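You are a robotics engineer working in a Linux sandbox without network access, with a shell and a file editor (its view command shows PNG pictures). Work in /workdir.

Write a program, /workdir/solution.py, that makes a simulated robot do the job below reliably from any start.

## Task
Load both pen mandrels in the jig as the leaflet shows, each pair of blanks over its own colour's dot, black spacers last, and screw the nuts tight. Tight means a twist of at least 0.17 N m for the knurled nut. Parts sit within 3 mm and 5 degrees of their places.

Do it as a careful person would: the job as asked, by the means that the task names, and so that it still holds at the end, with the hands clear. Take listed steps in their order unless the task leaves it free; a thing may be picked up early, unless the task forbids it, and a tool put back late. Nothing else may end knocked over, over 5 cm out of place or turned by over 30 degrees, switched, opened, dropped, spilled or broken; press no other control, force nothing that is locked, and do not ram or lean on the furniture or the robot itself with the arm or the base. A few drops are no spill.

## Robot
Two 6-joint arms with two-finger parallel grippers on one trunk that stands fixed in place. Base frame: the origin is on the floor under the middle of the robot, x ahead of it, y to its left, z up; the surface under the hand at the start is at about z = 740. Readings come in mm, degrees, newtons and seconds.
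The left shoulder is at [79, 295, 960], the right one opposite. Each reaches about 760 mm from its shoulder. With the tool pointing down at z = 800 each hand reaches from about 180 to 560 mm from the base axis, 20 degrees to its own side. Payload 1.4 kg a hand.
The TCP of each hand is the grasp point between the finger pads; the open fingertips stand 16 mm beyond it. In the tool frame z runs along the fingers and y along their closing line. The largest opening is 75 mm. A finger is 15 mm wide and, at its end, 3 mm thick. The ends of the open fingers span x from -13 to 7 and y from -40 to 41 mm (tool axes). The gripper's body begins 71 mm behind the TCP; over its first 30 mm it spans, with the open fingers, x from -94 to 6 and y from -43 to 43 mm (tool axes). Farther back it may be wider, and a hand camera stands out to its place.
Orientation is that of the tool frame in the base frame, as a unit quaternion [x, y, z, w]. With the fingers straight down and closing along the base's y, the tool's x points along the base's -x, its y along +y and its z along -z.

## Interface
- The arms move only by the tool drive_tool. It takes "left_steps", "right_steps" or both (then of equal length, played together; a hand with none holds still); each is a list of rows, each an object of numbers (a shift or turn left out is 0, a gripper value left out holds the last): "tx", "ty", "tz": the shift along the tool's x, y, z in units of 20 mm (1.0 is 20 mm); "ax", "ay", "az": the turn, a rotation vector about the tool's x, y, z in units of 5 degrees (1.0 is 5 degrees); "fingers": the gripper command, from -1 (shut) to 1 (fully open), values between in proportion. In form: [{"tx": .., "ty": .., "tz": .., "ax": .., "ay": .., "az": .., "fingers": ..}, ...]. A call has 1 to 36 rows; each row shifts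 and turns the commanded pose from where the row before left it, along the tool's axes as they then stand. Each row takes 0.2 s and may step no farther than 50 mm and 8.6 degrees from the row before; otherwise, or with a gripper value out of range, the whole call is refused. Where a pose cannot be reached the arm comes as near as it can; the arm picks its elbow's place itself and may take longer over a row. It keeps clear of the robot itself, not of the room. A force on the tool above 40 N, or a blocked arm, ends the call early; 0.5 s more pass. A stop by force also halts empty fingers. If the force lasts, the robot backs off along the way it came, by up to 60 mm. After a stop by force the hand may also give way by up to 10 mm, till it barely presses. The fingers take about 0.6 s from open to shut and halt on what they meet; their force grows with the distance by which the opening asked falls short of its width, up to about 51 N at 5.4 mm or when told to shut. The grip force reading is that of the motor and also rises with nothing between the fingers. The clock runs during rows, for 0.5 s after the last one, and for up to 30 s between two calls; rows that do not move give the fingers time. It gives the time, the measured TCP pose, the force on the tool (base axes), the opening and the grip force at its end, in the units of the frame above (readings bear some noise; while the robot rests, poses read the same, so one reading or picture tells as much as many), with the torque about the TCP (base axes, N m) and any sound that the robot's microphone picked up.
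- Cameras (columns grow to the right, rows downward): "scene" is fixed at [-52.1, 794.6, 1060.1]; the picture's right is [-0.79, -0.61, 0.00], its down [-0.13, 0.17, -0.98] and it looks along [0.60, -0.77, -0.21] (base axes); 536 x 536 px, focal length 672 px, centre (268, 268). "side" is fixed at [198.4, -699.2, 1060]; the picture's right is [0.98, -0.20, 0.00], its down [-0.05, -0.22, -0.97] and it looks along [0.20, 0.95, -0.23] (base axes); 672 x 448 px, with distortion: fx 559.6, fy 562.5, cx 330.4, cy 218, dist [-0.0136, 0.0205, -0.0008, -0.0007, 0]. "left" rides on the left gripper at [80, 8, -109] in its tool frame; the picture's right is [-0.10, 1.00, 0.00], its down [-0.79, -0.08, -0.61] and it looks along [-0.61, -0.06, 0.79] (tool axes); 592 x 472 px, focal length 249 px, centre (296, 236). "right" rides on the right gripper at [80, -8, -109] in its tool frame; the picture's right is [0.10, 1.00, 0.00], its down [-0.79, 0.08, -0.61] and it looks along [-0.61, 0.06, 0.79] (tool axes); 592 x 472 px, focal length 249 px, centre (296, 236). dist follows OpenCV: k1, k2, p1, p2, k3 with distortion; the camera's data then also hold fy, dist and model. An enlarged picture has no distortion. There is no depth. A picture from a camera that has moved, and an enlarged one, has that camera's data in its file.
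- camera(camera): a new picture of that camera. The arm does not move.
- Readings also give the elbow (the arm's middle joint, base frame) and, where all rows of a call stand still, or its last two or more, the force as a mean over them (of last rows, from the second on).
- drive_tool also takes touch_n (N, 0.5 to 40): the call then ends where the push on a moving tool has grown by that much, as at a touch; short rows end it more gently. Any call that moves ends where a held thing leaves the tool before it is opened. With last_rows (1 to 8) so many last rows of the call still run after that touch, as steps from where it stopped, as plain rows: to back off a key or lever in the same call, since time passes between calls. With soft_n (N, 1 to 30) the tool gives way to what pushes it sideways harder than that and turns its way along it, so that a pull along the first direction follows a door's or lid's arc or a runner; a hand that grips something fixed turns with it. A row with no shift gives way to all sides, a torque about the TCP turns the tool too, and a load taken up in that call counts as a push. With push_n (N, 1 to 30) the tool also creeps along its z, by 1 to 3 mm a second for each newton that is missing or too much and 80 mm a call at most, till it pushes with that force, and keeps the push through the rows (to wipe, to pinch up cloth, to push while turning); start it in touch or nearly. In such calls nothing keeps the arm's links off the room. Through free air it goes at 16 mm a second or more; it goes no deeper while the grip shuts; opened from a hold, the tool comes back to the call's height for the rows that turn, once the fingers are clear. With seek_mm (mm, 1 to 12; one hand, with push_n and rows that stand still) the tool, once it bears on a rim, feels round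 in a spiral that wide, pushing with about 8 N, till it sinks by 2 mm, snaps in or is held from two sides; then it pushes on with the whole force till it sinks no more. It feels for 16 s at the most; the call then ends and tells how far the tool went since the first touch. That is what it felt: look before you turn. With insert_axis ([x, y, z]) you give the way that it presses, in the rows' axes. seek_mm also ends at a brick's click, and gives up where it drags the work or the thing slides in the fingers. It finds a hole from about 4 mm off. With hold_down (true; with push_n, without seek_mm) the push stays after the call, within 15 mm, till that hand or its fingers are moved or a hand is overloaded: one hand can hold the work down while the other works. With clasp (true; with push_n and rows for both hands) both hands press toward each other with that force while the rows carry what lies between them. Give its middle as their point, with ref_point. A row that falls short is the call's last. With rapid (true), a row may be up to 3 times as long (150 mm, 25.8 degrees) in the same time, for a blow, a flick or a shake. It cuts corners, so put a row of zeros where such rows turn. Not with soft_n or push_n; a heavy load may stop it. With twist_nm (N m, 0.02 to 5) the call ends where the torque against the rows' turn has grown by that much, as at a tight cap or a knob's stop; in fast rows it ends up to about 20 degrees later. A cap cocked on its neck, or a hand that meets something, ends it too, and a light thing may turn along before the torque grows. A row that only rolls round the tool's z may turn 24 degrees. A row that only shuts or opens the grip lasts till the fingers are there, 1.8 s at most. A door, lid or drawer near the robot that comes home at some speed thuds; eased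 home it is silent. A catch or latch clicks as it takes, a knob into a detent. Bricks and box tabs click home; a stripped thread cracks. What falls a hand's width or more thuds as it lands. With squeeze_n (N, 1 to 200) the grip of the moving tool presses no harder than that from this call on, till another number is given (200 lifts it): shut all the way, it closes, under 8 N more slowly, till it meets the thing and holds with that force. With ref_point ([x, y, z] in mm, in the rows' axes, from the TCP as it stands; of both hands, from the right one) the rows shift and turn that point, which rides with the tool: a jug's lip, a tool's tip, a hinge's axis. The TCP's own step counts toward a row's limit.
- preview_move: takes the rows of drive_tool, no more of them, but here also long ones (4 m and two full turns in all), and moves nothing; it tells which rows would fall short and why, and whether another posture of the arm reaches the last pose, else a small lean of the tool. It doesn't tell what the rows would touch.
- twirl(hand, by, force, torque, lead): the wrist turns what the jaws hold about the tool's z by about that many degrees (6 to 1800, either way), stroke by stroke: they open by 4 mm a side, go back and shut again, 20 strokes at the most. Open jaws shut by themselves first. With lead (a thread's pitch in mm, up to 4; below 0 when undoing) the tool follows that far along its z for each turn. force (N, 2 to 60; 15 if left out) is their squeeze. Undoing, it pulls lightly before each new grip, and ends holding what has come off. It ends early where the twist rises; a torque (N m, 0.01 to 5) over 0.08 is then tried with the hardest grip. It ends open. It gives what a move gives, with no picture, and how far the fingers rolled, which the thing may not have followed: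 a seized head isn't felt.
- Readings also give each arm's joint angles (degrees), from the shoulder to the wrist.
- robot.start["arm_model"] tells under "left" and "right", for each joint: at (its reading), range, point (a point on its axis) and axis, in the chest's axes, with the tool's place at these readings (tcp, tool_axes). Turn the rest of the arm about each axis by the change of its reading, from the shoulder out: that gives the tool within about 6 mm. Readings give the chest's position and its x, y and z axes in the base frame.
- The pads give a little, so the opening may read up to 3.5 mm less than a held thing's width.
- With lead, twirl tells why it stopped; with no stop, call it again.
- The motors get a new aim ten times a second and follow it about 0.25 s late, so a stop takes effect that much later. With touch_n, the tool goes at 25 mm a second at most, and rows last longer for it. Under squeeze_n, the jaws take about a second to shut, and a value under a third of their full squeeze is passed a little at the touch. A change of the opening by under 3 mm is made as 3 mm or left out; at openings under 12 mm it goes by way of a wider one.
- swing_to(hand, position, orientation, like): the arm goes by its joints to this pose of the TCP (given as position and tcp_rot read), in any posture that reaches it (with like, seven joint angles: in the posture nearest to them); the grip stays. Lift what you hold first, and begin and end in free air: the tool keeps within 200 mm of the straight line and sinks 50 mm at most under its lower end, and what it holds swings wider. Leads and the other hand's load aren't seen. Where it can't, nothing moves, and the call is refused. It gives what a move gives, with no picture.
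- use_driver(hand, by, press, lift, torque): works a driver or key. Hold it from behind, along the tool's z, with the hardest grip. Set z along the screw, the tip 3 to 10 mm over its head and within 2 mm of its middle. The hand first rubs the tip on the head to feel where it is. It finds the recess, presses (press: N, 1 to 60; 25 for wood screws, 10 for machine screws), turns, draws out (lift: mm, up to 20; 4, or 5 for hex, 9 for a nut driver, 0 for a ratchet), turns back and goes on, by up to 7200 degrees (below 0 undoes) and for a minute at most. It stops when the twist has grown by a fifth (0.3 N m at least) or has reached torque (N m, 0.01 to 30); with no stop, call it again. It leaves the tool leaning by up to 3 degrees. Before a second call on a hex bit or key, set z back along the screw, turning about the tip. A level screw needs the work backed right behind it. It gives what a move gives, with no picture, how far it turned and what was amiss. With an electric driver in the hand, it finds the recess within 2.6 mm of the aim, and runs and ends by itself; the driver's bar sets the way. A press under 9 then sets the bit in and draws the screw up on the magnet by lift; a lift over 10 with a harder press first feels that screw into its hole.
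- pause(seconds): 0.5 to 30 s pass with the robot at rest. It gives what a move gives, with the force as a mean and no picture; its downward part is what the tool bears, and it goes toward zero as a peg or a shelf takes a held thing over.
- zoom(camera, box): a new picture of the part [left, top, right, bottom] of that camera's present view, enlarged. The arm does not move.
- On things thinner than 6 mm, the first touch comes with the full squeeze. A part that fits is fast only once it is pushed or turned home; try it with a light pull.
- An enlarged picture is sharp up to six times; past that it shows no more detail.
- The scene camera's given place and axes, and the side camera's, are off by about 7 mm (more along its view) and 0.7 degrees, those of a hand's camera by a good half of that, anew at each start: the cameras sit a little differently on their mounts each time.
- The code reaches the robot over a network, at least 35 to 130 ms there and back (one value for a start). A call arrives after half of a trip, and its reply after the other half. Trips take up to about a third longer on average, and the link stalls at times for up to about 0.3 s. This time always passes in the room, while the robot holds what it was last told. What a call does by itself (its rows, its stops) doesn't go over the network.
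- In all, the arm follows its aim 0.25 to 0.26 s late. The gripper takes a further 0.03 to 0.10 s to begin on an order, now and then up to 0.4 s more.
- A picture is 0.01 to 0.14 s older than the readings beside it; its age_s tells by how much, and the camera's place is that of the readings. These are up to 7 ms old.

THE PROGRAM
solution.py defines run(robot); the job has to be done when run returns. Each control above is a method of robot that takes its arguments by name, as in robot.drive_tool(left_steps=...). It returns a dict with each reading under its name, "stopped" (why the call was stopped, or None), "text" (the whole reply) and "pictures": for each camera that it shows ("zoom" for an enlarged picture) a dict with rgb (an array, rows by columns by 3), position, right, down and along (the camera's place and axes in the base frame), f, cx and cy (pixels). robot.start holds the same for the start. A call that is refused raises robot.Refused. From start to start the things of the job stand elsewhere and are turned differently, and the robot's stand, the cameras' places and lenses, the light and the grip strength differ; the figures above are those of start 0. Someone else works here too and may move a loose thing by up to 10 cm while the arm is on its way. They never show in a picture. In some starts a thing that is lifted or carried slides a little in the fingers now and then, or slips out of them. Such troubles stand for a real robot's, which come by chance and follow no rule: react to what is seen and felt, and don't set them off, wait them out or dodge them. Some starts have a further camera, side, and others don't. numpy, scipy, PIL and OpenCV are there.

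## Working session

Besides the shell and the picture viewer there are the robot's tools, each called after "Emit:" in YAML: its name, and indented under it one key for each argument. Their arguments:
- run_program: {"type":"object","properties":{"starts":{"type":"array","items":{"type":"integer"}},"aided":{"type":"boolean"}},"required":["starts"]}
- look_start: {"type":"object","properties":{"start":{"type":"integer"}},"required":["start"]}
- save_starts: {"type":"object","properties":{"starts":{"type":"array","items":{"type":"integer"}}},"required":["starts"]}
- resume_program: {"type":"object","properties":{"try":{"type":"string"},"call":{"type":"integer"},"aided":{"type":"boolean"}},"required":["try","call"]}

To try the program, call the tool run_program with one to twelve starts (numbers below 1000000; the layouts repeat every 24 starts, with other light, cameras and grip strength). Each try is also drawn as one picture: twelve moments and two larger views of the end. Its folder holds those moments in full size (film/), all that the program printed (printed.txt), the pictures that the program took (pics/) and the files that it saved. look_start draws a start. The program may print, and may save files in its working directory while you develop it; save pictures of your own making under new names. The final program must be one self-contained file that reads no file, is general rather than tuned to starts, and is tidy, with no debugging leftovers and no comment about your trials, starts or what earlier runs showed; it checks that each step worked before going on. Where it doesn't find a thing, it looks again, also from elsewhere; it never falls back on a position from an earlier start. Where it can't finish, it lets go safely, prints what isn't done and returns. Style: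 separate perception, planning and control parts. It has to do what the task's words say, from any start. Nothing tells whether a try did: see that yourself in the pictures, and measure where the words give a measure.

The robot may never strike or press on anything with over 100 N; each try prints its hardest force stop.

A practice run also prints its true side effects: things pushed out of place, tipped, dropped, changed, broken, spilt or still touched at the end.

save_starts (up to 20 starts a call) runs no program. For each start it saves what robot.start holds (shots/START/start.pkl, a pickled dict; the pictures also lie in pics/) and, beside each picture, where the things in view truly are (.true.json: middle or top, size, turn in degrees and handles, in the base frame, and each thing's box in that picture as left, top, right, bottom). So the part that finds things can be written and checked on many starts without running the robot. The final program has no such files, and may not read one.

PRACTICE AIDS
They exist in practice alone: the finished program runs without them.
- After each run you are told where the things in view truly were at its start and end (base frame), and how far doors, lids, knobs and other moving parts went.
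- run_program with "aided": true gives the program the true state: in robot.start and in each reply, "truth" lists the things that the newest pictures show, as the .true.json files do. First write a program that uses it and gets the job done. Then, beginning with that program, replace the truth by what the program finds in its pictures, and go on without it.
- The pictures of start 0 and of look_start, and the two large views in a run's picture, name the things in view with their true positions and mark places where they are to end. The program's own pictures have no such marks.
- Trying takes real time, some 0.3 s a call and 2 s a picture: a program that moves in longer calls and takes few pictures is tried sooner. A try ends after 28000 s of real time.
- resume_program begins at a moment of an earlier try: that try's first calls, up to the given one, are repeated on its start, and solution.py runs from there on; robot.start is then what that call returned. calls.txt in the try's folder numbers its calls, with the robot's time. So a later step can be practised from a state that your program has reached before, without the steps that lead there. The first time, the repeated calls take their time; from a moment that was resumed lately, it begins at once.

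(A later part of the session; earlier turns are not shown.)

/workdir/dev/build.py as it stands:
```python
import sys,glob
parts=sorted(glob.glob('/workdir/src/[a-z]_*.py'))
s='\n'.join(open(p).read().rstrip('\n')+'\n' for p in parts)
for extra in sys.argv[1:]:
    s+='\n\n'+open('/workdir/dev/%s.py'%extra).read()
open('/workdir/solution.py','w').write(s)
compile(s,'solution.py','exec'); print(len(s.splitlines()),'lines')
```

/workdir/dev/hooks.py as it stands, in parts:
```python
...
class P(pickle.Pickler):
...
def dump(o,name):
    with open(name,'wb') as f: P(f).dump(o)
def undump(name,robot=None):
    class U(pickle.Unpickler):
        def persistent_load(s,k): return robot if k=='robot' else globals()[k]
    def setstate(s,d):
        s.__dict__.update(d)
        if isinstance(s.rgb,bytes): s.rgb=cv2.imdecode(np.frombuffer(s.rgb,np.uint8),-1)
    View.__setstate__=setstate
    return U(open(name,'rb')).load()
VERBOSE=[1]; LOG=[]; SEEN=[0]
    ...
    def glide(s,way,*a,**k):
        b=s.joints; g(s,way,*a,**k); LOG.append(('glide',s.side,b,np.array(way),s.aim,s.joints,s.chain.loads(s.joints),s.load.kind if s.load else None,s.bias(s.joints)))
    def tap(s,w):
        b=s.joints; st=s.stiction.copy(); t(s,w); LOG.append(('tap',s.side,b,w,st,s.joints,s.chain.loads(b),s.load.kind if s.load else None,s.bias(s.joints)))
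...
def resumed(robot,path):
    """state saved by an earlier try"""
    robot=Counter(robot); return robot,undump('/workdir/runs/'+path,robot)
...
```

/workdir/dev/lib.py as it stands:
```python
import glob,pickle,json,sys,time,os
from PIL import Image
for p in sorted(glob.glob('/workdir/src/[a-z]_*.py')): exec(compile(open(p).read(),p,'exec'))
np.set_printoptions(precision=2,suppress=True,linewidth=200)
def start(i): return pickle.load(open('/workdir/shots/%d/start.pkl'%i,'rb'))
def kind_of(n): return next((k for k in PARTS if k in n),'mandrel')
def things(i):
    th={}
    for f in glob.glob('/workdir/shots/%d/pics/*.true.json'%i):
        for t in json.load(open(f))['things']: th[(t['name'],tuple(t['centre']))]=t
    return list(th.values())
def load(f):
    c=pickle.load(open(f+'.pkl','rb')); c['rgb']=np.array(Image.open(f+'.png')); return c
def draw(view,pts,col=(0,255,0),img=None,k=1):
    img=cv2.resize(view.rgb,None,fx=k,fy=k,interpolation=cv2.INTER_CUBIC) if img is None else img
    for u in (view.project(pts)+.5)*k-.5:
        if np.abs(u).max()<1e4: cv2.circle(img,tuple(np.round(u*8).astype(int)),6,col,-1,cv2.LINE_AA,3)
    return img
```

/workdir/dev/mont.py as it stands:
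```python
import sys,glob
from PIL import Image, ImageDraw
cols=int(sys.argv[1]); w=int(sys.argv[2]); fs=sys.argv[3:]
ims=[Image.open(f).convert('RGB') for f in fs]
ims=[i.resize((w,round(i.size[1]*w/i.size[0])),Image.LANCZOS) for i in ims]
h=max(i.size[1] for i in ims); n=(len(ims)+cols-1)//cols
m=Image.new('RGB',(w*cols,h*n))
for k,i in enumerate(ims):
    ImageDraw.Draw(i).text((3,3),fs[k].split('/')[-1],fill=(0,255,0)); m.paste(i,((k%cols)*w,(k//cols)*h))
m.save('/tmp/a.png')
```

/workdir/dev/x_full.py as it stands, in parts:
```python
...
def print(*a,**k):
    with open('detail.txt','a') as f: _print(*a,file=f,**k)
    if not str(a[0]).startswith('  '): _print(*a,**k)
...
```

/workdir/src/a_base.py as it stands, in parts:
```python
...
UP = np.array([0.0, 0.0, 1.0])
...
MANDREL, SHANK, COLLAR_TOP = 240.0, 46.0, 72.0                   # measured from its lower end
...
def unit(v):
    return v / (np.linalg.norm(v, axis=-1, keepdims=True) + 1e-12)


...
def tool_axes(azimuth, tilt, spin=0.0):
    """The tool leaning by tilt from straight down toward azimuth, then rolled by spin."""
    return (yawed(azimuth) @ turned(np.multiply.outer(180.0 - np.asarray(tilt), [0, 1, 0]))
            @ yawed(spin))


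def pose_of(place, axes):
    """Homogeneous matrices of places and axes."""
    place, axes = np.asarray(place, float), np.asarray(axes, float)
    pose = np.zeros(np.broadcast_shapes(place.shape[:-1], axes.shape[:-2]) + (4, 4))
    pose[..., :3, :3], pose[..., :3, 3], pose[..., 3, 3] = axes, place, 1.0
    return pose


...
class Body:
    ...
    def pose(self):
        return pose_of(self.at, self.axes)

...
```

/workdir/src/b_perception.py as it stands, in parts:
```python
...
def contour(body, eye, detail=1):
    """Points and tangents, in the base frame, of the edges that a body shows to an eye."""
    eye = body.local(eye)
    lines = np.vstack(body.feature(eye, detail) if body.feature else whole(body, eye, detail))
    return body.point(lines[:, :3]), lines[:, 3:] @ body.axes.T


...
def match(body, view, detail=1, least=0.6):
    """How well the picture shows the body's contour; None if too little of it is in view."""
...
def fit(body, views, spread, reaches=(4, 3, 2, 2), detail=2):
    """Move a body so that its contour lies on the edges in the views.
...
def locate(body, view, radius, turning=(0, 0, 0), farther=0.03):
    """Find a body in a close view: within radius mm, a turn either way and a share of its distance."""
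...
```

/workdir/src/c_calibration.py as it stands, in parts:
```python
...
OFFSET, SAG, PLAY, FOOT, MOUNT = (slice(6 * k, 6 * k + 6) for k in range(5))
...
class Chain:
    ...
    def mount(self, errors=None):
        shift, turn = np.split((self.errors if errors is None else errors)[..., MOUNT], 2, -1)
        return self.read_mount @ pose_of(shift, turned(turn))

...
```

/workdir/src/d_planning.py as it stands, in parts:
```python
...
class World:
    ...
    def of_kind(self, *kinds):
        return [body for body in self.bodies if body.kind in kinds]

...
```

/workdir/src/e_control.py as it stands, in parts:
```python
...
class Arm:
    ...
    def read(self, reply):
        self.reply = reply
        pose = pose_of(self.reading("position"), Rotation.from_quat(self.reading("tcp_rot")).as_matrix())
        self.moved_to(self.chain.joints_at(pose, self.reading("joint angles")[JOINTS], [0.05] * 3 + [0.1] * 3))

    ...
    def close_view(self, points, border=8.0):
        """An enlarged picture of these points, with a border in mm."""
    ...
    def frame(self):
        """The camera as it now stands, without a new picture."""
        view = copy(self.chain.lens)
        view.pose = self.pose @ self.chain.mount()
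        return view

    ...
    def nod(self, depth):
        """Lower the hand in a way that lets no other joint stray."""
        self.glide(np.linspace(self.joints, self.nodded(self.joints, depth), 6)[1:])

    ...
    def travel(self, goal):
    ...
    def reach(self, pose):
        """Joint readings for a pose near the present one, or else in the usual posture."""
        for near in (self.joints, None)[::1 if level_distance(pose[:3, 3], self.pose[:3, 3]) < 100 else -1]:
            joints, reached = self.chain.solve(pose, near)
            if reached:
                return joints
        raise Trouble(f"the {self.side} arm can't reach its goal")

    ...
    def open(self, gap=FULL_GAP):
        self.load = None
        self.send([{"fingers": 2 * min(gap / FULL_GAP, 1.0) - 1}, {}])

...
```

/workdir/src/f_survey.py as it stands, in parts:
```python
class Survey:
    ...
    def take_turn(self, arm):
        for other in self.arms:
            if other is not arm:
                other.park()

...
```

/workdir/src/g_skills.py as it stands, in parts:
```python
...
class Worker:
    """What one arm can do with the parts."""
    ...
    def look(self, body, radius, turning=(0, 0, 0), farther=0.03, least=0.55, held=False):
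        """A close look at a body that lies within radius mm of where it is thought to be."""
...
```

```bash
cd /workdir/runs/032_start0 && cat detail.txt | cut -c1-200; awk '$1>=79 && $1<=86 || $1>=110 && $1<=120' readings.txt; tail -22 readings.txt;  python3 ../../dev/mont.py 4 440 $(ls see_*.jpg | tail -8)
```

```text
  > mandrel [480. 352.] l tilt 62 lean 0.0 askew 0.0 az 200.0 320.0 cost 5.1 yellow call 74 see 0 t 183
  > mandrel [549. 353.] l tilt 62 lean 0.0 askew 0.0 az 170.0 350.0 cost 5.2 purple call 108 see 7 t 259
  > steel [360. -22.] r tilt 45 lean 0.0 askew 0.0 az 40.0 40.0 cost 5.2 yellow call 138 see 14 t 305
   pick [1.51 0.07 0.37]
   engage 0.0 [ 1.05  0.75 -9.08] [0.3 0. ]
   lowered 110 of 168 [ 0.1  0.3 -1.3]
   seated 0.62 bare -0.06 [ 0.44 -1.18  1.72] yaw -0
  > steel [329.  82.] l tilt 45 lean 0.0 askew 0.0 az 290.0 340.0 cost 5.4 purple call 165 see 21 t 360
   pick [ 0.93 -1.07 -0.08]
   engage 0.0 [ 0.58  0.23 -8.18] [ 0.4  0.1 -0.1 -0.8  0.3  0.  -0.1]
   lowered 112 of 168 [-0.3 -0.1 -1.4]
   seated 0.61 bare 0.12 [-1.04  0.3   2.88] yaw -40
  > purple [398. 118.] l tilt 48 lean 0.0 askew 0.0 az 270.0 0.0 cost 5.1 purple call 215 see 33 t 440
   pick [-0.17 -1.06  1.85]
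   engage 0.0 [ 6.84 -2.98  1.99] [ 1.  -0.1]
   engage 0.0 [ 4.35 -1.14  0.44] [ 3.7  2.5  0.2 -2.2 -1.1  0.6 -0.6 -0.7]
   engage -2.0 [ 3.36 -3.18  0.73] [ 3.9  2.7  0.4 -2.  -0.9  0.8 -0.4 -0.5 -0.5  0.8 -0.5  1.1 -0.5]
   engage 2.0 [ 7.13 -2.97  0.99] [ 3.5  2.3  0.1 -2.3 -1.3  0.4 -0.8 -0.8 -0.9  0.5 -0.9  0.8 -0.8  2.1 -1.3  0.5  1.6]
   engage -3.5 [ 2.43 -2.54  0.74] [ 3.5  2.3  0.1 -2.3 -1.3  0.4 -0.8 -0.8 -0.9  0.5 -0.9  0.8 -0.8  2.  -1.3  0.4  1.5 -0.8  0.8]
   engage 3.5 [ 9.16 -2.51  1.06] [ 3.7  2.6  0.4 -2.1 -1.   0.7 -0.5 -0.6 -0.6  0.7 -0.6  1.1 -0.6  2.3 -1.1  0.7  1.8 -0.6  1.1 -0.1  0.8 -5.7]
Trying again: the purple does not go onto the rod.
   engage 0.0 [ 0.92  0.35 -8.08] [-0.3  1.7  0.7 -0.6]
   lowered 127 of 157 [-0.5  0.4 -1.5]
   seated 0.70 bare 0.02 [-0.42 -1.86  2.01] yaw 2
  > yellow [389. 264.] l tilt 48 lean 0.0 askew 0.0 az 0.0 0.0 cost 6.3 yellow call 358 see 70 t 618
   pick [-0.11  0.64  0.95]
   engage 0.0 [ 0.27 -0.61  0.72] [-0.1  0.4  1.4  0.1  0.8 -0.4 -1.4]
   engage 0.0 [  0.84  -0.71 -10.82] [-0.2  0.2  1.1 -0.2  0.5 -0.7 -1.7  0.8 -0.8 -0.4  1.4]
   lowered 127 of 157 [-1.   0.7 -2. ]
   seated 0.71 bare 0.04 [ 0.51 -1.75  1.4 ] yaw 1
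  > brass [389. 179.] l tilt 45 lean 0.0 askew 0.0 az 340.0 330.0 cost 4.9 yellow call 425 see 87 t 708
   pick [1.06 0.16 1.54]
   engage 0.0 [ 0.1  -0.55 -7.52] [ 0.   0.2 -0. ]
   lowered 101 of 107 [-0.8  0.3 -2.3]
   seated 0.62 bare 0.03 [0.54 0.06 1.38] yaw -10
  > brass [397. -35.] l tilt 45 lean 0.0 askew 0.0 az 300.0 340.0 cost 5.1 purple call 461 see 97 t 763
   pick [-0.78 -0.76  0.79]
Setback: the brass is not seen where it should be.
       ~~~~~~~~~~~~~~~~~~~~~~~~~~~~~~~~~~~~~~~~~~~~~~~~~~~~~~~~~~~~~~~~~~~~~^^^^^^^^^^^^^^^^^^^^^^^^^^^^^^^^^^^^^^
  File "solution.py", line 2115, in take_part
    self.look_at_load(45 * bool(grip.askew))
    ~~~~~~~~~~~~~~~~~^^^^^^^^^^^^^^^^^^^^^^^
  File "solution.py", line 2056, in look_at_load
    fix = self.look(arm.held, 6, turning * arm.held.axes[:, 2], farther=0.0, least=0.4, held=True)
  File "solution.py", line 2044, in look
    raise Trouble(f"the {body.kind} is not seen where it should be")
<run_path>.Trouble: the brass is not seen where it should be

  call 473 see 100
Not done: the brass is not seen where it should be.
calls 479 t 786 real 317 [3, 4] [False, False]
80 204.8 drive l n9  p[486.  351.6 862.3] F[-2. -1.  0.] T[ 0.   -0.09  0.02] gap 30.0 g 0  {"left joints allow a turn about the tool's z of": [120.0, -110.0]}
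82 206.8 drive l n6  p[483.9 349.7 860.4] F[-2. -0.  1.] T[-0.01 -0.04 -0.05] gap 30.0 g 0  {"left joints allow a turn about the tool's z of": [130.0, -110.0]}
83 208.0 drive l n2 {'squeeze_n': 200} p[484.1 349.8 860.5] F[-2. -1.  1.] T[ 0.01  0.02 -0.03] gap 5.5 g 51  {"left joints allow a turn about the tool's z of": [130.0, -110.0]}
84 210.8 drive l n11  p[483.1 350.5 927.8] F[-1.  0. -4.] T[ 0.01 -0.05 -0.01] gap 5.5 g 51  {"left joints allow a turn about the tool's z of": [120.0, -110.0]}
86 211.8 swing l n0  p[482.9 350.4 927.7] F[-0. -0. -4.] T[ 0.05 -0.05  0.  ] gap 5.5 g 51  
110 261.8 swing l n0  p[459.5  71.1 873.6] F[ 3. -0. -1.] T[0.   0.03 0.02] gap 30.4 g 0  
111 265.4 drive l n15  p[507.2 362.  864.2] F[ 0. -0. -2.] T[ 0.   -0.02  0.04] gap 30.4 g 0  {"left joints allow a turn about the tool's z of": [100.0, -130.0]}
113 268.1 drive l n9  p[554.3 351.8 864. ] F[-3. -1.  0.] T[ 0.04 -0.03 -0.04] gap 30.4 g 0  {"left joints allow a turn about the tool's z of": [110.0, -130.0]}
115 270.0 drive l n6  p[551.5 354.3 864.2] F[-2. -0. -0.] T[-0.03 -0.03  0.05] gap 30.4 g 0  {"left joints allow a turn about the tool's z of": [100.0, -130.0]}
116 271.4 drive l n4 {'rapid': True} p[550.9 354.8 863.9] F[ 1. -1. -0.] T[0.   0.02 0.  ] gap 30.4 g 0  {"left joints allow a turn about the tool's z of": [100.0, -130.0]}
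117 272.8 drive l n4 {'rapid': True} p[550.1 353.7 863.4] F[ 0.  0. -1.] T[-0.02 -0.01 -0.02] gap 30.4 g 0  {"left joints allow a turn about the tool's z of": [100.0, -130.0]}
118 274.2 drive l n2 {'squeeze_n': 200} p[550.  354.  863.4] F[ 0. -0.  0.] T[ 0.    0.02 -0.03] gap 5.5 g 51  {"left joints allow a turn about the tool's z of": [100.0, -130.0]}
119 277.0 drive l n11  p[549.7 351.8 928.3] F[ 0.  1. -4.] T[-0.05 -0.04 -0.01] gap 5.5 g 51  {"left joints allow a turn about the tool's z of": [100.0, -130.0]}
448 746.6 drive l n6  p[ 482.9   48.2 1018.3] F[ 3. -1.  0.] T[ 0.03  0.05 -0.06] gap 14.4 g 20  {"left joints allow a turn about the tool's z of": [120.0, -120.0]}
451 748.4 drive l n4 {'rapid': True} p[ 480.9   48.4 1015. ] F[ 0. -0. -0.] T[0.05 0.03 0.01] gap 14.4 g 20  {"left joints allow a turn about the tool's z of": [120.0, -120.0]}
452 749.7 drive l n4 {'rapid': True} p[ 482.5   46.9 1016.8] F[-0.  1.  0.] T[ 0.02 -0.03  0.  ] gap 14.4 g 20  {"left joints allow a turn about the tool's z of": [120.0, -120.0]}
453 751.1 drive l n4 {'rapid': True} p[ 482.2   47.3 1016. ] F[-1.  1. -1.] T[-0.03 -0.01  0.  ] gap 14.4 g 20  {"left joints allow a turn about the tool's z of": [120.0, -120.0]}
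454 752.5 drive l n4 {'rapid': True} p[ 481.7   46.9 1016. ] F[ 1. -0. -0.] T[-0.01  0.   -0.02] gap 14.4 g 20  {"left joints allow a turn about the tool's z of": [120.0, -120.0]}
455 754.0 drive l n4 {'rapid': True} p[ 481.9   47.5 1016.8] F[1. 0. 0.] T[-0.03 -0.01 -0.01] gap 14.4 g 20  {"left joints allow a turn about the tool's z of": [120.0, -120.0]}
457 756.2 drive l n7  p[ 483.3   47.1 1002.6] F[-2.  1. -0.] T[0.03 0.04 0.02] gap 14.4 g 19  {"left joints allow a turn about the tool's z of": [120.0, -120.0]}
458 759.6 drive l n14  p[483.7  47.3 911.2] F[-0.  0.  2.] T[ 0.04 -0.02  0.  ] gap 14.4 g 20  {"left joints allow a turn about the tool's z of": [120.0, -120.0]}
459 760.8 drive l n2  p[484.   46.8 911.2] F[1. 0. 1.] T[0.04 0.04 0.  ] gap 29.6 g 0  {"left joints allow a turn about the tool's z of": [120.0, -120.0]}
460 763.0 drive l n8  p[446.7  68.7 913.8] F[ 2. -2.  1.] T[0.06 0.01 0.  ] gap 29.6 g 0  {"left joints allow a turn about the tool's z of": [120.0, -120.0]}
462 764.3 drive l n2  p[446.6  68.8 913.8] F[ 2. -2. -1.] T[-0.01  0.04  0.02] gap 29.6 g 0  {"left joints allow a turn about the tool's z of": [120.0, -120.0]}
463 765.1 swing l n0  p[446.6  68.8 913.8] F[ 2. -2. -0.] T[0.03 0.03 0.02] gap 29.6 g 0  
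464 769.4 drive l n18  p[397.8 -37.4 791.4] F[-2.  1.  0.] T[-0.01  0.06  0.02] gap 29.6 g 0  {"left joints allow a turn about the tool's z of": [100.0, -130.0]}
466 770.9 drive l n4 {'rapid': True} p[398.6 -36.8 791.7] F[ 0.  0. -0.] T[ 0.03 -0.05  0.04] gap 29.6 g 0  {"left joints allow a turn about the tool's z of": [100.0, -130.0]}
467 772.9 drive l n7  p[398.  -39.  767.8] F[0. 0. 3.] T[0.04 0.02 0.04] gap 29.6 g 0  {"left joints allow a turn about the tool's z of": [100.0, -130.0]}
469 775.0 drive l n7  p[396.3 -37.7 761.8] F[1. 0. 2.] T[0.04 0.04 0.01] gap 29.6 g 0  {"left joints allow a turn about the tool's z of": [100.0, -130.0]}
470 776.8 drive l n2 {'squeeze_n': 22} p[395.8 -37.9 761.7] F[-2.  1.  2.] T[0.06 0.02 0.06] gap 14.0 g 19  {"left joints allow a turn about the tool's z of": [100.0, -130.0]}
471 779.3 drive l n7  p[401.  -37.3 800.5] F[-0.  0. -2.] T[-0.06 -0.01  0.03] gap 13.7 g 22  {"left joints allow a turn about the tool's z of": [100.0, -130.0]}
474 782.4 drive l n10  p[387.5 -11.6 844.8] F[ 2. -1. -0.] T[-0.03 -0.02  0.04] gap 13.7 g 22  {"left joints allow a turn about the tool's z of": [100.0, -140.0]}
475 783.2 swing l n0  p[387.5 -11.5 844.7] F[ 2. -2. -1.] T[-0.02 -0.05  0.06] gap 13.7 g 21  
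476 785.4 drive l n8  p[396.  -35.3 794.4] F[-1.  1.  2.] T[ 0.05  0.02 -0.05] gap 13.7 g 22  {"left joints allow a turn about the tool's z of": [100.0, -130.0]}
478 786.4 swing l n0  p[396.3 -35.6 794.6] F[-0.  2.  1.] T[-0.01  0.05 -0.05] gap 13.7 g 22  
```

View /tmp/a.png

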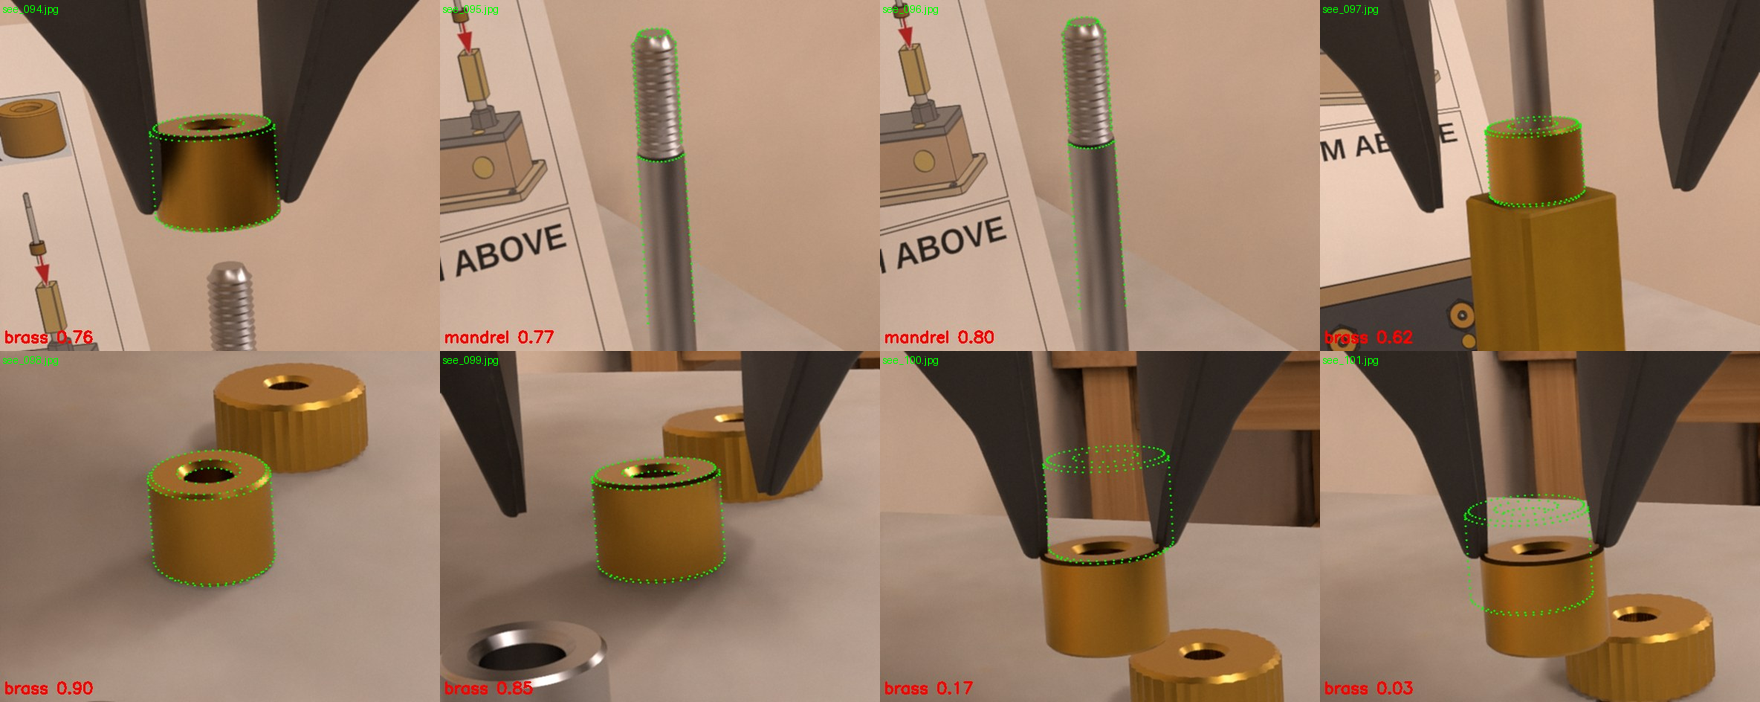

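```bash
cd /workdir/runs/032_start0 && sed -i 's/{"left joints.*//; s/{"right joints.*//' readings.txt; awk '$1>=215 && $1<=262' readings.txt; python3 ../../dev/mont.py 4 440 see_03[4-9].jpg see_04[0-1].jpg see_06[4-7].jpg
```

```text
216 441.7 drive l n2  p[443.7 172.1 900.3] F[ 2. -0. -0.] T[-0.01  0.04  0.03] gap 30.8 g 0  
217 442.5 swing l n0  p[443.6 171.9 900.2] F[ 3. -1. -0.] T[0.   0.02 0.03] gap 30.8 g 0  
218 445.9 drive l n14  p[398.4 113.3 820.4] F[0. 1. 2.] T[-0.01  0.06 -0.06] gap 30.8 g 0  
220 448.7 drive l n9  p[400.3 112.  781.7] F[0. 0. 1.] T[ 0.04  0.03 -0.02] gap 30.8 g 0  
222 450.8 drive l n7  p[397.8 113.9 774.8] F[0. 0. 2.] T[ 0.    0.02 -0.03] gap 30.8 g 0  
223 452.4 drive l n2 {'squeeze_n': 22} p[398.  114.1 774.8] F[-1.  0.  1.] T[ 0.03  0.04 -0.02] gap 18.7 g 19  
224 454.8 drive l n9  p[400.1 113.3 829.1] F[ 0.  0. -2.] T[ 0.   -0.04 -0.01] gap 18.7 g 19  
226 455.8 swing l n0  p[400.2 113.3 829.2] F[ 0.  1. -3.] T[-0.02 -0.06  0.01] gap 18.7 g 19  
227 462.1 drive l n28  p[ 486.7  154.3 1048.2] F[-2. -0. -2.] T[-0.05 -0.03  0.  ] gap 18.7 g 19  
229 464.1 drive l n6  p[ 488.8  155.5 1029.5] F[ 3. -2.  1.] T[0.   0.07 0.07] gap 18.7 g 19  
232 466.4 drive l n7  p[ 495.2  153.  1023.6] F[-1. -0.  2.] T[0.01 0.05 0.04] gap 18.7 g 19  
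233 468.4 drive l n7  p[ 493.   154.6 1037.7] F[ 2. -1. -0.] T[-0.02 -0.02  0.02] gap 18.7 g 19  
234 470.0 drive l n5  p[ 487.8  154.6 1028.6] F[-2.  1. -2.] T[ 0.   -0.03 -0.07] gap 18.7 g 19  
237 471.8 drive l n4 {'rapid': True} p[ 487.   153.5 1031.7] F[ 1. -0.  1.] T[ 0.02  0.06 -0.01] gap 18.7 g 19  
238 473.2 drive l n4 {'rapid': True} p[ 485.4  153.5 1029.4] F[ 0.  1. -1.] T[-0.01 -0.02  0.  ] gap 18.7 g 19  
239 474.6 drive l n4 {'rapid': True} p[ 485.9  153.4 1028.5] F[-0.  0. -1.] T[0.01 0.02 0.02] gap 18.7 g 19  
240 476.0 drive l n4 {'rapid': True} p[ 486.1  153.7 1028.7] F[ 1. -1. -1.] T[ 0.    0.03 -0.02] gap 18.7 g 19  
241 477.4 drive l n4 {'rapid': True} p[ 486.6  155.1 1028.9] F[ 1. -0. -0.] T[0.01 0.   0.  ] gap 18.7 g 19  
242 478.8 drive l n4 {'rapid': True} p[ 487.4  156.7 1028.9] F[ 1.  0. -0.] T[ 0.    0.05 -0.01] gap 18.7 g 19  
244 480.4 drive l n4 {'rapid': True} p[ 485.8  154.  1031.6] F[-0.  0.  1.] T[-0.01 -0.04  0.03] gap 18.7 g 19  
245 481.8 drive l n4 {'rapid': True} p[ 485.3  152.1 1030.9] F[-0. -0. -1.] T[-0.01  0.    0.01] gap 18.7 g 19  
246 483.2 drive l n4 {'rapid': True} p[ 485.2  152.3 1031. ] F[ 0.  0. -1.] T[-0.03 -0.02 -0.05] gap 18.7 g 19  
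247 484.6 drive l n4 {'rapid': True} p[ 485.5  153.3 1030.3] F[ 0.  0. -1.] T[-0.01  0.    0.01] gap 18.7 g 20  
248 486.0 drive l n4 {'rapid': True} p[ 486.1  153.9 1030.3] F[-1.  0. -2.] T[ 0.01 -0.01  0.  ] gap 18.7 g 19  
249 487.4 drive l n4 {'rapid': True} p[ 485.9  154.6 1030.3] F[-0.  0. -1.] T[-0.02 -0.04 -0.04] gap 18.7 g 19  
250 488.8 drive l n4 {'rapid': True} p[ 486.3  155.4 1030.4] F[-0.  0. -0.] T[-0.04 -0.02 -0.03] gap 18.7 g 19  
252 490.4 drive l n4 {'rapid': True} p[ 485.7  154.4 1030.3] F[ 0. -0. -1.] T[ 0.01 -0.02  0.01] gap 18.7 g 19  
253 491.8 drive l n4 {'rapid': True} p[ 485.1  153.  1030.2] F[-1.  1. -0.] T[-0.01 -0.01 -0.02] gap 18.7 g 19  
254 493.2 drive l n4 {'rapid': True} p[ 484.7  152.4 1030. ] F[ 0.  0. -1.] T[0.   0.01 0.01] gap 18.7 g 19  
255 494.6 drive l n4 {'rapid': True} p[ 484.5  151.9 1030.1] F[-1.  0. -1.] T[-0.04 -0.04 -0.03] gap 18.7 g 19  
257 496.1 drive l n4 {'rapid': True} p[ 485.5  151.6 1030.8] F[ 0. -1.  0.] T[-0.04  0.   -0.02] gap 18.7 g 20  
258 497.6 drive l n4 {'rapid': True} p[ 485.2  152.3 1030.3] F[0. 0. 0.] T[ 0.   -0.02 -0.03] gap 18.7 g 19  
259 499.0 drive l n4 {'rapid': True} p[ 485.2  152.8 1030.3] F[-0.  0. -1.] T[-0.03 -0.01  0.01] gap 18.7 g 19  
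261 500.5 drive l n4 {'rapid': True} p[ 486.   155.1 1030.3] F[0. 1. 0.] T[0.01 0.01 0.03] gap 18.7 g 20  
262 501.9 drive l n4 {'rapid': True} p[ 486.1  156.2 1030. ] F[-0.  0. -0.] T[-0.02  0.    0.01] gap 18.7 g 19  
```

View /tmp/a.png

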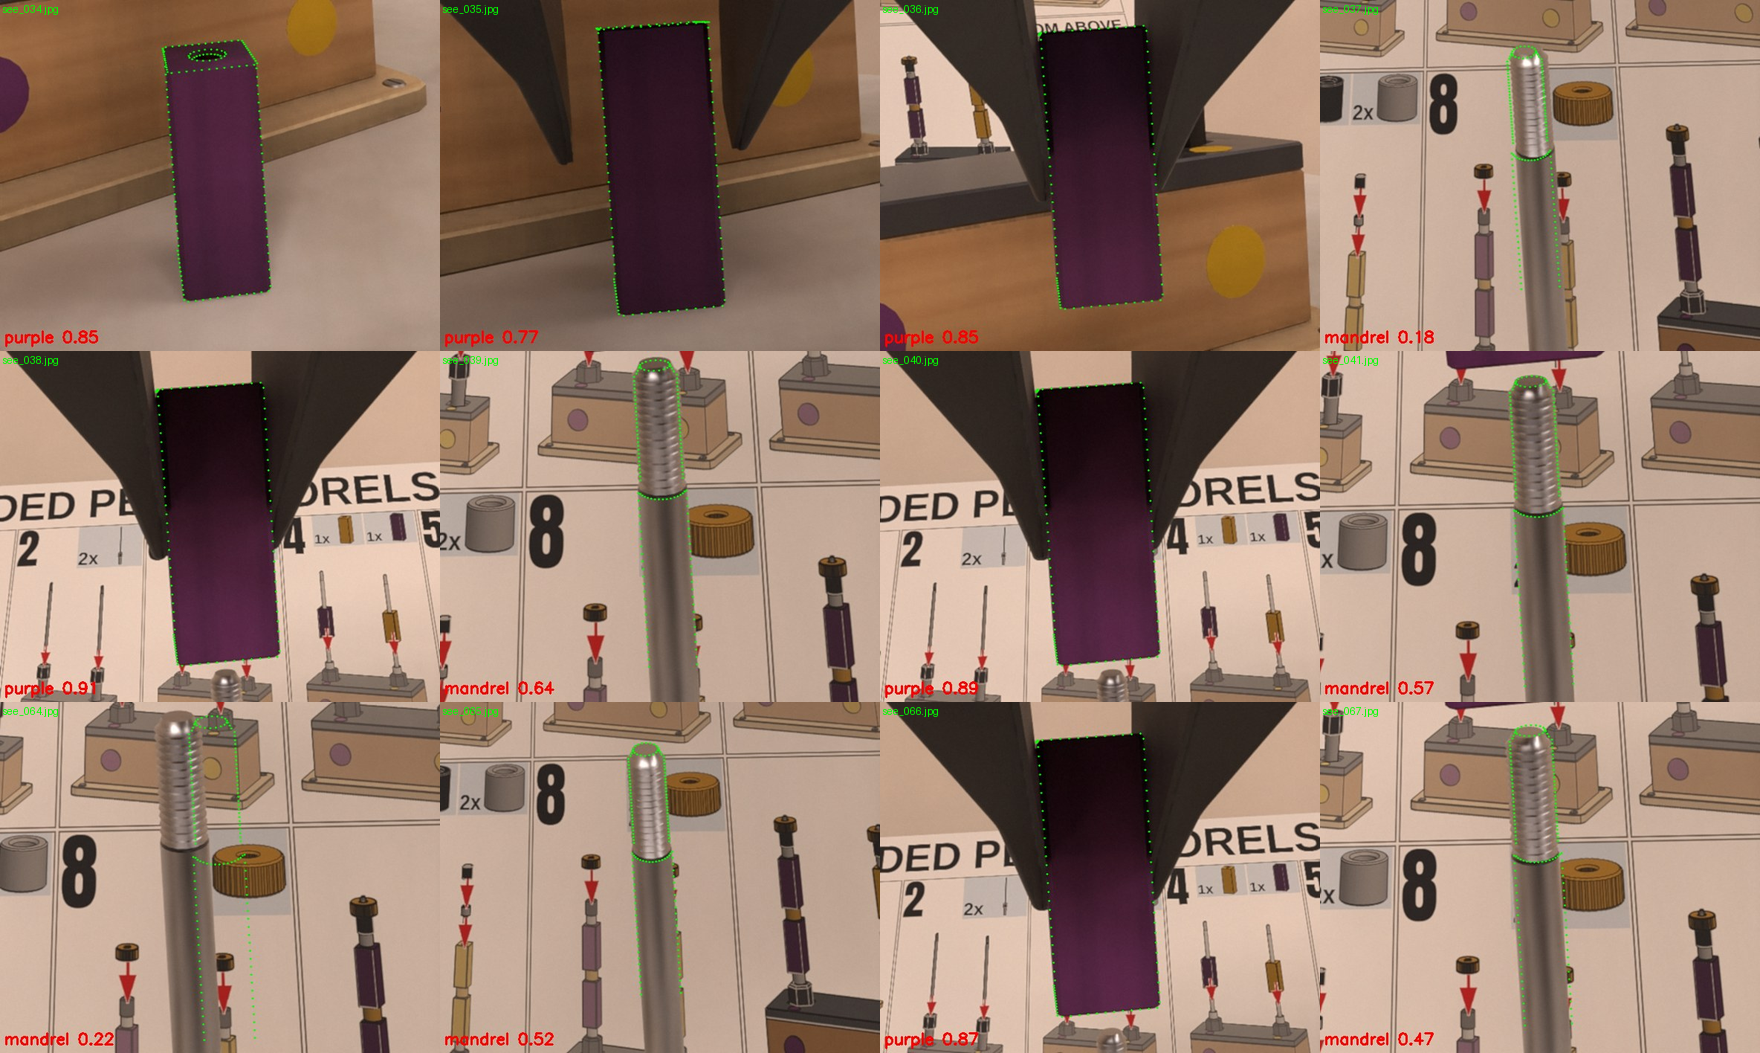

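```bash
cd /workdir && python3 - <<'E'
exec(open('/workdir/dev/lib.py').read()); exec(open('/workdir/dev/hooks.py').read())
f=glob.glob('shots/0/pics/*left.true.json')[0]; print(json.dumps(json.load(open(f))['things'][:2])[:900])
L=undump('runs/032_start0/sees.pkl')
for _,n,b,f,v,a,k in L:
    if 36<=n<=69:
        if f.kind=='mandrel': print(n,'tip ',f.top,'%.2f'%f.score,'eye',v.eye,'dist %.1f'%np.linalg.norm(f.top-v.eye),'prior',b.top)
        else:
            g=fit(f,[v],[3,3,3,4,4,4],(3,2,2),3); print(n,f.kind,f.at,'%.2f'%f.score,'eye',v.eye,'tilt',np.degrees(f.axes[:2,2]),'free',g.at-f.at,np.degrees(g.axes[:2,2]),'%.2f'%match(g,v,3))
E
```

```text
[{"name": "pen mandrel", "centre": [486.0, 350.0, 871.0], "size": [22.0, 25.0, 239.0], "yaw": -90.0, "tilt": 0, "foot_top_z": [751.0, 990.0]}, {"name": "steel bushing", "centre": [390.0, 17.0, 745.0], "size": [13.0, 13.0, 11.0], "yaw": -148.0, "tilt": 0, "foot_top_z": [740.0, 751.0], "box": [139, 177, 152, 188]}]
36 purple [401.07 116.47 793.28] 0.85 eye [277.93 180.18 838.75] tilt [-0.38  0.35] free [0.12 0.   0.07] [-0.82  0.61] 0.82
37 tip  [488.77 158.98 986.06] 0.18 eye [ 347.12  169.03 1059.02] dist 159.7 prior [485.77 158.06 988.69]
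38 purple [488.71 157.78 993.72] 0.91 eye [ 350.08  170.51 1037.87] tilt [-1.03  0.41] free [ 0.02  0.1  -0.3 ] [0.9  0.07] 0.94
39 tip  [488.43 157.98 987.94] 0.64 eye [ 350.06  170.52 1037.83] dist 147.6 prior [488.77 158.98 986.06]
40 purple [488.13 158.64 993.6 ] 0.89 eye [ 349.47  171.11 1037.78] tilt [-1.03  0.45] free [ 0.01  0.12 -0.3 ] [0.89 0.11] 0.92
41 tip  [486.21 157.78 988.48] 0.57 eye [ 349.46  171.12 1037.71] dist 146.0 prior [488.55 157.98 987.87]
42 tip  [484.2  157.2  990.24] 0.48 eye [ 348.2   171.01 1038.27] dist 144.9 prior [487.34 157.69 988.01]
43 tip  [484.86 155.85 989.29] 0.59 eye [ 347.22  169.65 1039.16] dist 147.0 prior [486.42 157.05 989.28]
44 tip  [486.33 156.09 988.26] 0.25 eye [ 346.22  169.13 1039.73] dist 149.8 prior [485.39 155.87 989.08]
45 tip  [485.62 157.82 989.36] 0.63 eye [ 346.71  168.93 1039.28] dist 148.0 prior [485.94 156.17 988.44]
46 tip  [485.15 155.59 988.9 ] 0.55 eye [ 346.58  169.93 1039.12] dist 148.1 prior [486.19 157.74 989.1 ]
47 purple [485.12 156.69 997.78] 0.90 eye [ 346.12  168.78 1040.86] tilt [-1.51  0.54] free [ 0.04  0.1  -0.29] [0.32 0.2 ] 0.92
48 tip  [484.86 157.6  987.9 ] 0.56 eye [ 346.1   168.78 1040.78] dist 148.9 prior [485.5  155.67 988.77]
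49 tip  [486.2  155.88 987.93] 0.63 eye [ 344.12  169.9  1038.02] dist 151.3 prior [485.49 157.51 987.76]
50 tip  [485.44 158.69 989.1 ] 0.48 eye [ 344.52  168.84 1038.46] dist 149.7 prior [485.61 156.04 988.24]
51 tip  [486.7  155.44 988.35] 0.55 eye [ 344.26  170.31 1038.3 ] dist 151.7 prior [486.05 158.42 988.8 ]
52 tip  [485.41 156.03 989.36] 0.33 eye [ 344.17  168.69 1038.58] dist 150.1 prior [485.75 155.81 988.71]
53 purple [488.22 155.19 994.68] 0.85 eye [ 349.66  167.54 1038.92] tilt [-1.07  0.41] free [ 0.05  0.12 -0.3 ] [ 0.87 -0.01] 0.91
54 tip  [487.92 158.66 987.39] 0.53 eye [ 349.73  167.56 1038.88] dist 147.7 prior [485.83 156.1  989.1 ]
55 tip  [484.97 156.52 989.46] 0.54 eye [ 348.72  170.02 1039.19] dist 145.7 prior [485.95 157.96 988.44]
56 tip  [486.87 159.37 988.89] 0.59 eye [ 348.82  169.59 1039.87] dist 147.5 prior [485.8  156.5  989.04]
57 tip  [487.92 159.7  988.49] 0.61 eye [ 349.01  169.92 1039.74] dist 148.4 prior [486.08 157.71 988.71]
58 purple [484.32 157.26 996.46] 0.92 eye [ 345.78  170.09 1040.69] tilt [-1.12  0.62] free [ 0.02  0.12 -0.32] [0.96 0.27] 0.94
59 tip  [485.39 158.05 988.85] 0.60 eye [ 345.77  170.09 1040.65] dist 149.4 prior [486.18 157.82 988.68]
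60 tip  [487.27 158.98 988.89] 0.65 eye [ 343.62  171.09 1039.57] dist 152.8 prior [486.02 157.9  988.6 ]
61 purple [490.12 157.1  993.95] 0.89 eye [ 351.83  169.92 1039.01] tilt [-0.84  0.46] free [ 0.02  0.13 -0.32] [1.23 0.07] 0.93
62 tip  [485.93 158.31 988.84] 0.55 eye [ 351.76  169.96 1038.97] dist 143.7 prior [486.27 158.13 988.82]
63 tip  [486.6  155.48 988.73] 0.42 eye [ 350.8   170.99 1039.38] dist 145.8 prior [486.2  158.16 988.71]
64 tip  [480.43 157.02 990.63] 0.22 eye [ 350.61  170.06 1040.32] dist 139.6 prior [485.86 156.78 988.82]
65 tip  [485.23 157.71 989.24] 0.52 eye [ 348.98  170.41 1061.25] dist 154.6 prior [485.83 157.02 988.67]
66 purple [485.48 158.42 996.29] 0.87 eye [ 347.18  170.49 1041.53] tilt [-0.78  0.32] free [ 0.03  0.12 -0.32] [ 1.27 -0.05] 0.93
67 tip  [487.19 157.11 988.64] 0.47 eye [ 347.16  170.49 1041.49] dist 150.3 prior [485.23 157.71 989.24]
68 tip  [486.53 160.06 989.18] 0.58 eye [ 347.11  170.   1041.13] dist 149.1 prior [486.51 157.18 988.92]
69 tip  [485.37 159.2  989.83] 0.57 eye [ 347.13  171.95 1039.91] dist 147.6 prior [486.46 160.02 989.2 ]
```

```bash
cd /workdir && cat > dev/x_play.py <<'E'
def run(robot):
    robot,S=resumed(robot,'017_start0/survey.pkl'); W=S.world; W.stacks=[]; VERBOSE[0]=0
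    for a in S.arms: a.drift=np.zeros(6); a.__dict__.pop('bias',None)
    arm=S.arms[0]; S.take_turn(arm); w=Worker(arm,W); m=min(W.of_kind('mandrel'),key=lambda b:b.at[0])
    tip=replace(m,feature=partial(tip_contour,bare=MANDREL-40),pivot=MANDREL-6)
    arm.open(30); T=pose_of(tip.top+[-4,0,28],tool_axes(-15,45)); arm.travel(arm.reach(T)); out=[]
    tip=w.look(tip,8,least=0.1).body; box=None; rng=np.random.default_rng(1)
    def see(tag):
        v=arm.close_view(contour(tip,arm.frame.eye)[0],6); out.append((tag,arm.joints.copy(),arm.play.copy(),v))
    see('start')
    def one(k,d): w=np.zeros(6); w[k]=d; return w
    for d in (.15,.15,.15,-.15,-.15,-.15,.3,.3,-.3,.1,-.1,.1,-.3): arm.tap(one(0,d)); see('tap0 %.2f'%d)
    for d in (.4,-.4,.4,.4,-.4,-.4): arm.tap(one(4,d)); see('tap4 %.2f'%d)
    for d in (.4,-.4): arm.tap(one(3,d)); see('tap3 %.2f'%d)
    for d in (-8,8): arm.nod(d); see('nod %.2f'%d)
    for d in (.6,-.6,-.6,.6): arm.glide(np.linspace(arm.joints,arm.joints+one(0,d),7)[1:]); see('glide0 %.2f'%d)
    for d in (.4,-.4,.4,-.4): arm.tap(one(4,d)); see('tap4 %.2f'%d)
    for d in (-8,8): arm.nod(d); see('nod %.2f'%d)
    for d in (.4,-.4): arm.tap(one(5,d)); see('tap5 %.2f'%d)
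    robot.pause(seconds=3); see('pause')
    dump((out,arm.chain,tip),'play.pkl')
E
python3 dev/build.py hooks x_play
cat > dev/ev_play.py <<'E'
exec(open('/workdir/dev/lib.py').read()); exec(open('/workdir/dev/hooks.py').read())
out,ch,tip=undump(sorted(glob.glob('runs/*/play.pkl'))[-1]); j0=out[0][1]; last=j0; print(ch.errors[PLAY])
for tag,j,play,v in out:
    v.pose=ch.pose(j,0*play)@ch.mount(); f=locate(tip,v,6,farther=0.0); s=unit(tip.top-v.eye); side=unit(np.cross(UP,s)); up=np.cross(s,side); d=f.top-tip.top
    print('%-12s'%tag,'dj',(j-last).round(2),'play0 %5.2f'%play[0],'side %5.2f up %5.2f depth %5.2f'%(d@side,d@up,d@s),'%.2f'%f.score); last=j
E
```

```text
2479 lines
```

Emit:
resume_program:
  try: "runs/017_start0"
  call: 71

```text
start 0: the program ran to its end; ended at 251 s after 78 calls; force stops 0; side effects: none; picture: runs/033_start0/film.png
truly, at the start (base frame, mm): pen mandrel middle [486.0, 350.0, 871.0], turned -90.0 degrees; steel bushing middle [390.0, 17.0, 745.0], turned -148.0 degrees; purple pen blank middle [404.0, 116.0, 765.0], turned -113.0 degrees; brass bushing middle [403.0, -38.0, 746.0], turned -87.0 degrees; purple pen blank middle [300.0, 341.0, 765.0], turned -142.0 degrees; steel bushing middle [318.0, -14.0, 745.0], turned 45.0 degrees; black spacer middle [289.0, -52.0, 748.0], turned -99.0 degrees; pen mandrel middle [554.0, 350.0, 871.0], turned -90.0 degrees; steel bushing middle [366.0, -24.0, 745.0], turned 74.0 degrees; yellow pen blank middle [395.0, 262.0, 765.0], turned 150.0 degrees; brass bushing middle [395.0, 177.0, 746.0], turned -77.0 degrees; yellow pen blank middle [338.0, 39.0, 765.0], turned -7.0 degrees; steel bushing middle [334.0, 80.0, 745.0], turned -108.0 degrees; black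 spacer middle [454.0, -39.0, 748.0], turned -95.0 degrees; knurled nut middle [298.0, -175.0, 745.0], turned 119.0 degrees; knurled nut middle [407.0, -80.0, 745.0], turned -141.0 degrees
truly, at the end (base frame, mm): pen mandrel middle [486.0, 350.0, 871.0], turned -90.0 degrees; steel bushing middle [390.0, 17.0, 745.0], turned -148.0 degrees; purple pen blank middle [404.0, 116.0, 765.0], turned -113.0 degrees; brass bushing middle [403.0, -38.0, 746.0], turned -87.0 degrees; purple pen blank middle [300.0, 341.0, 765.0], turned -142.0 degrees; steel bushing middle [318.0, -14.0, 745.0], turned 45.0 degrees; black spacer middle [289.0, -52.0, 748.0], turned -99.0 degrees; pen mandrel middle [554.0, 350.0, 871.0], turned -90.0 degrees; steel bushing middle [366.0, -24.0, 745.0], turned 74.0 degrees; yellow pen blank middle [395.0, 262.0, 765.0], turned 150.0 degrees; brass bushing middle [395.0, 177.0, 746.0], turned -77.0 degrees; yellow pen blank middle [338.0, 39.0, 765.0], turned -7.0 degrees; steel bushing middle [334.0, 80.0, 745.0], turned -108.0 degrees; black spacer middle [454.0, -39.0, 748.0], turned -95.0 degrees; knurled nut middle [298.0, -175.0, 745.0], turned 119.0 degrees; knurled nut middle [407.0, -80.0, 745.0], turned -141.0 degrees
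```

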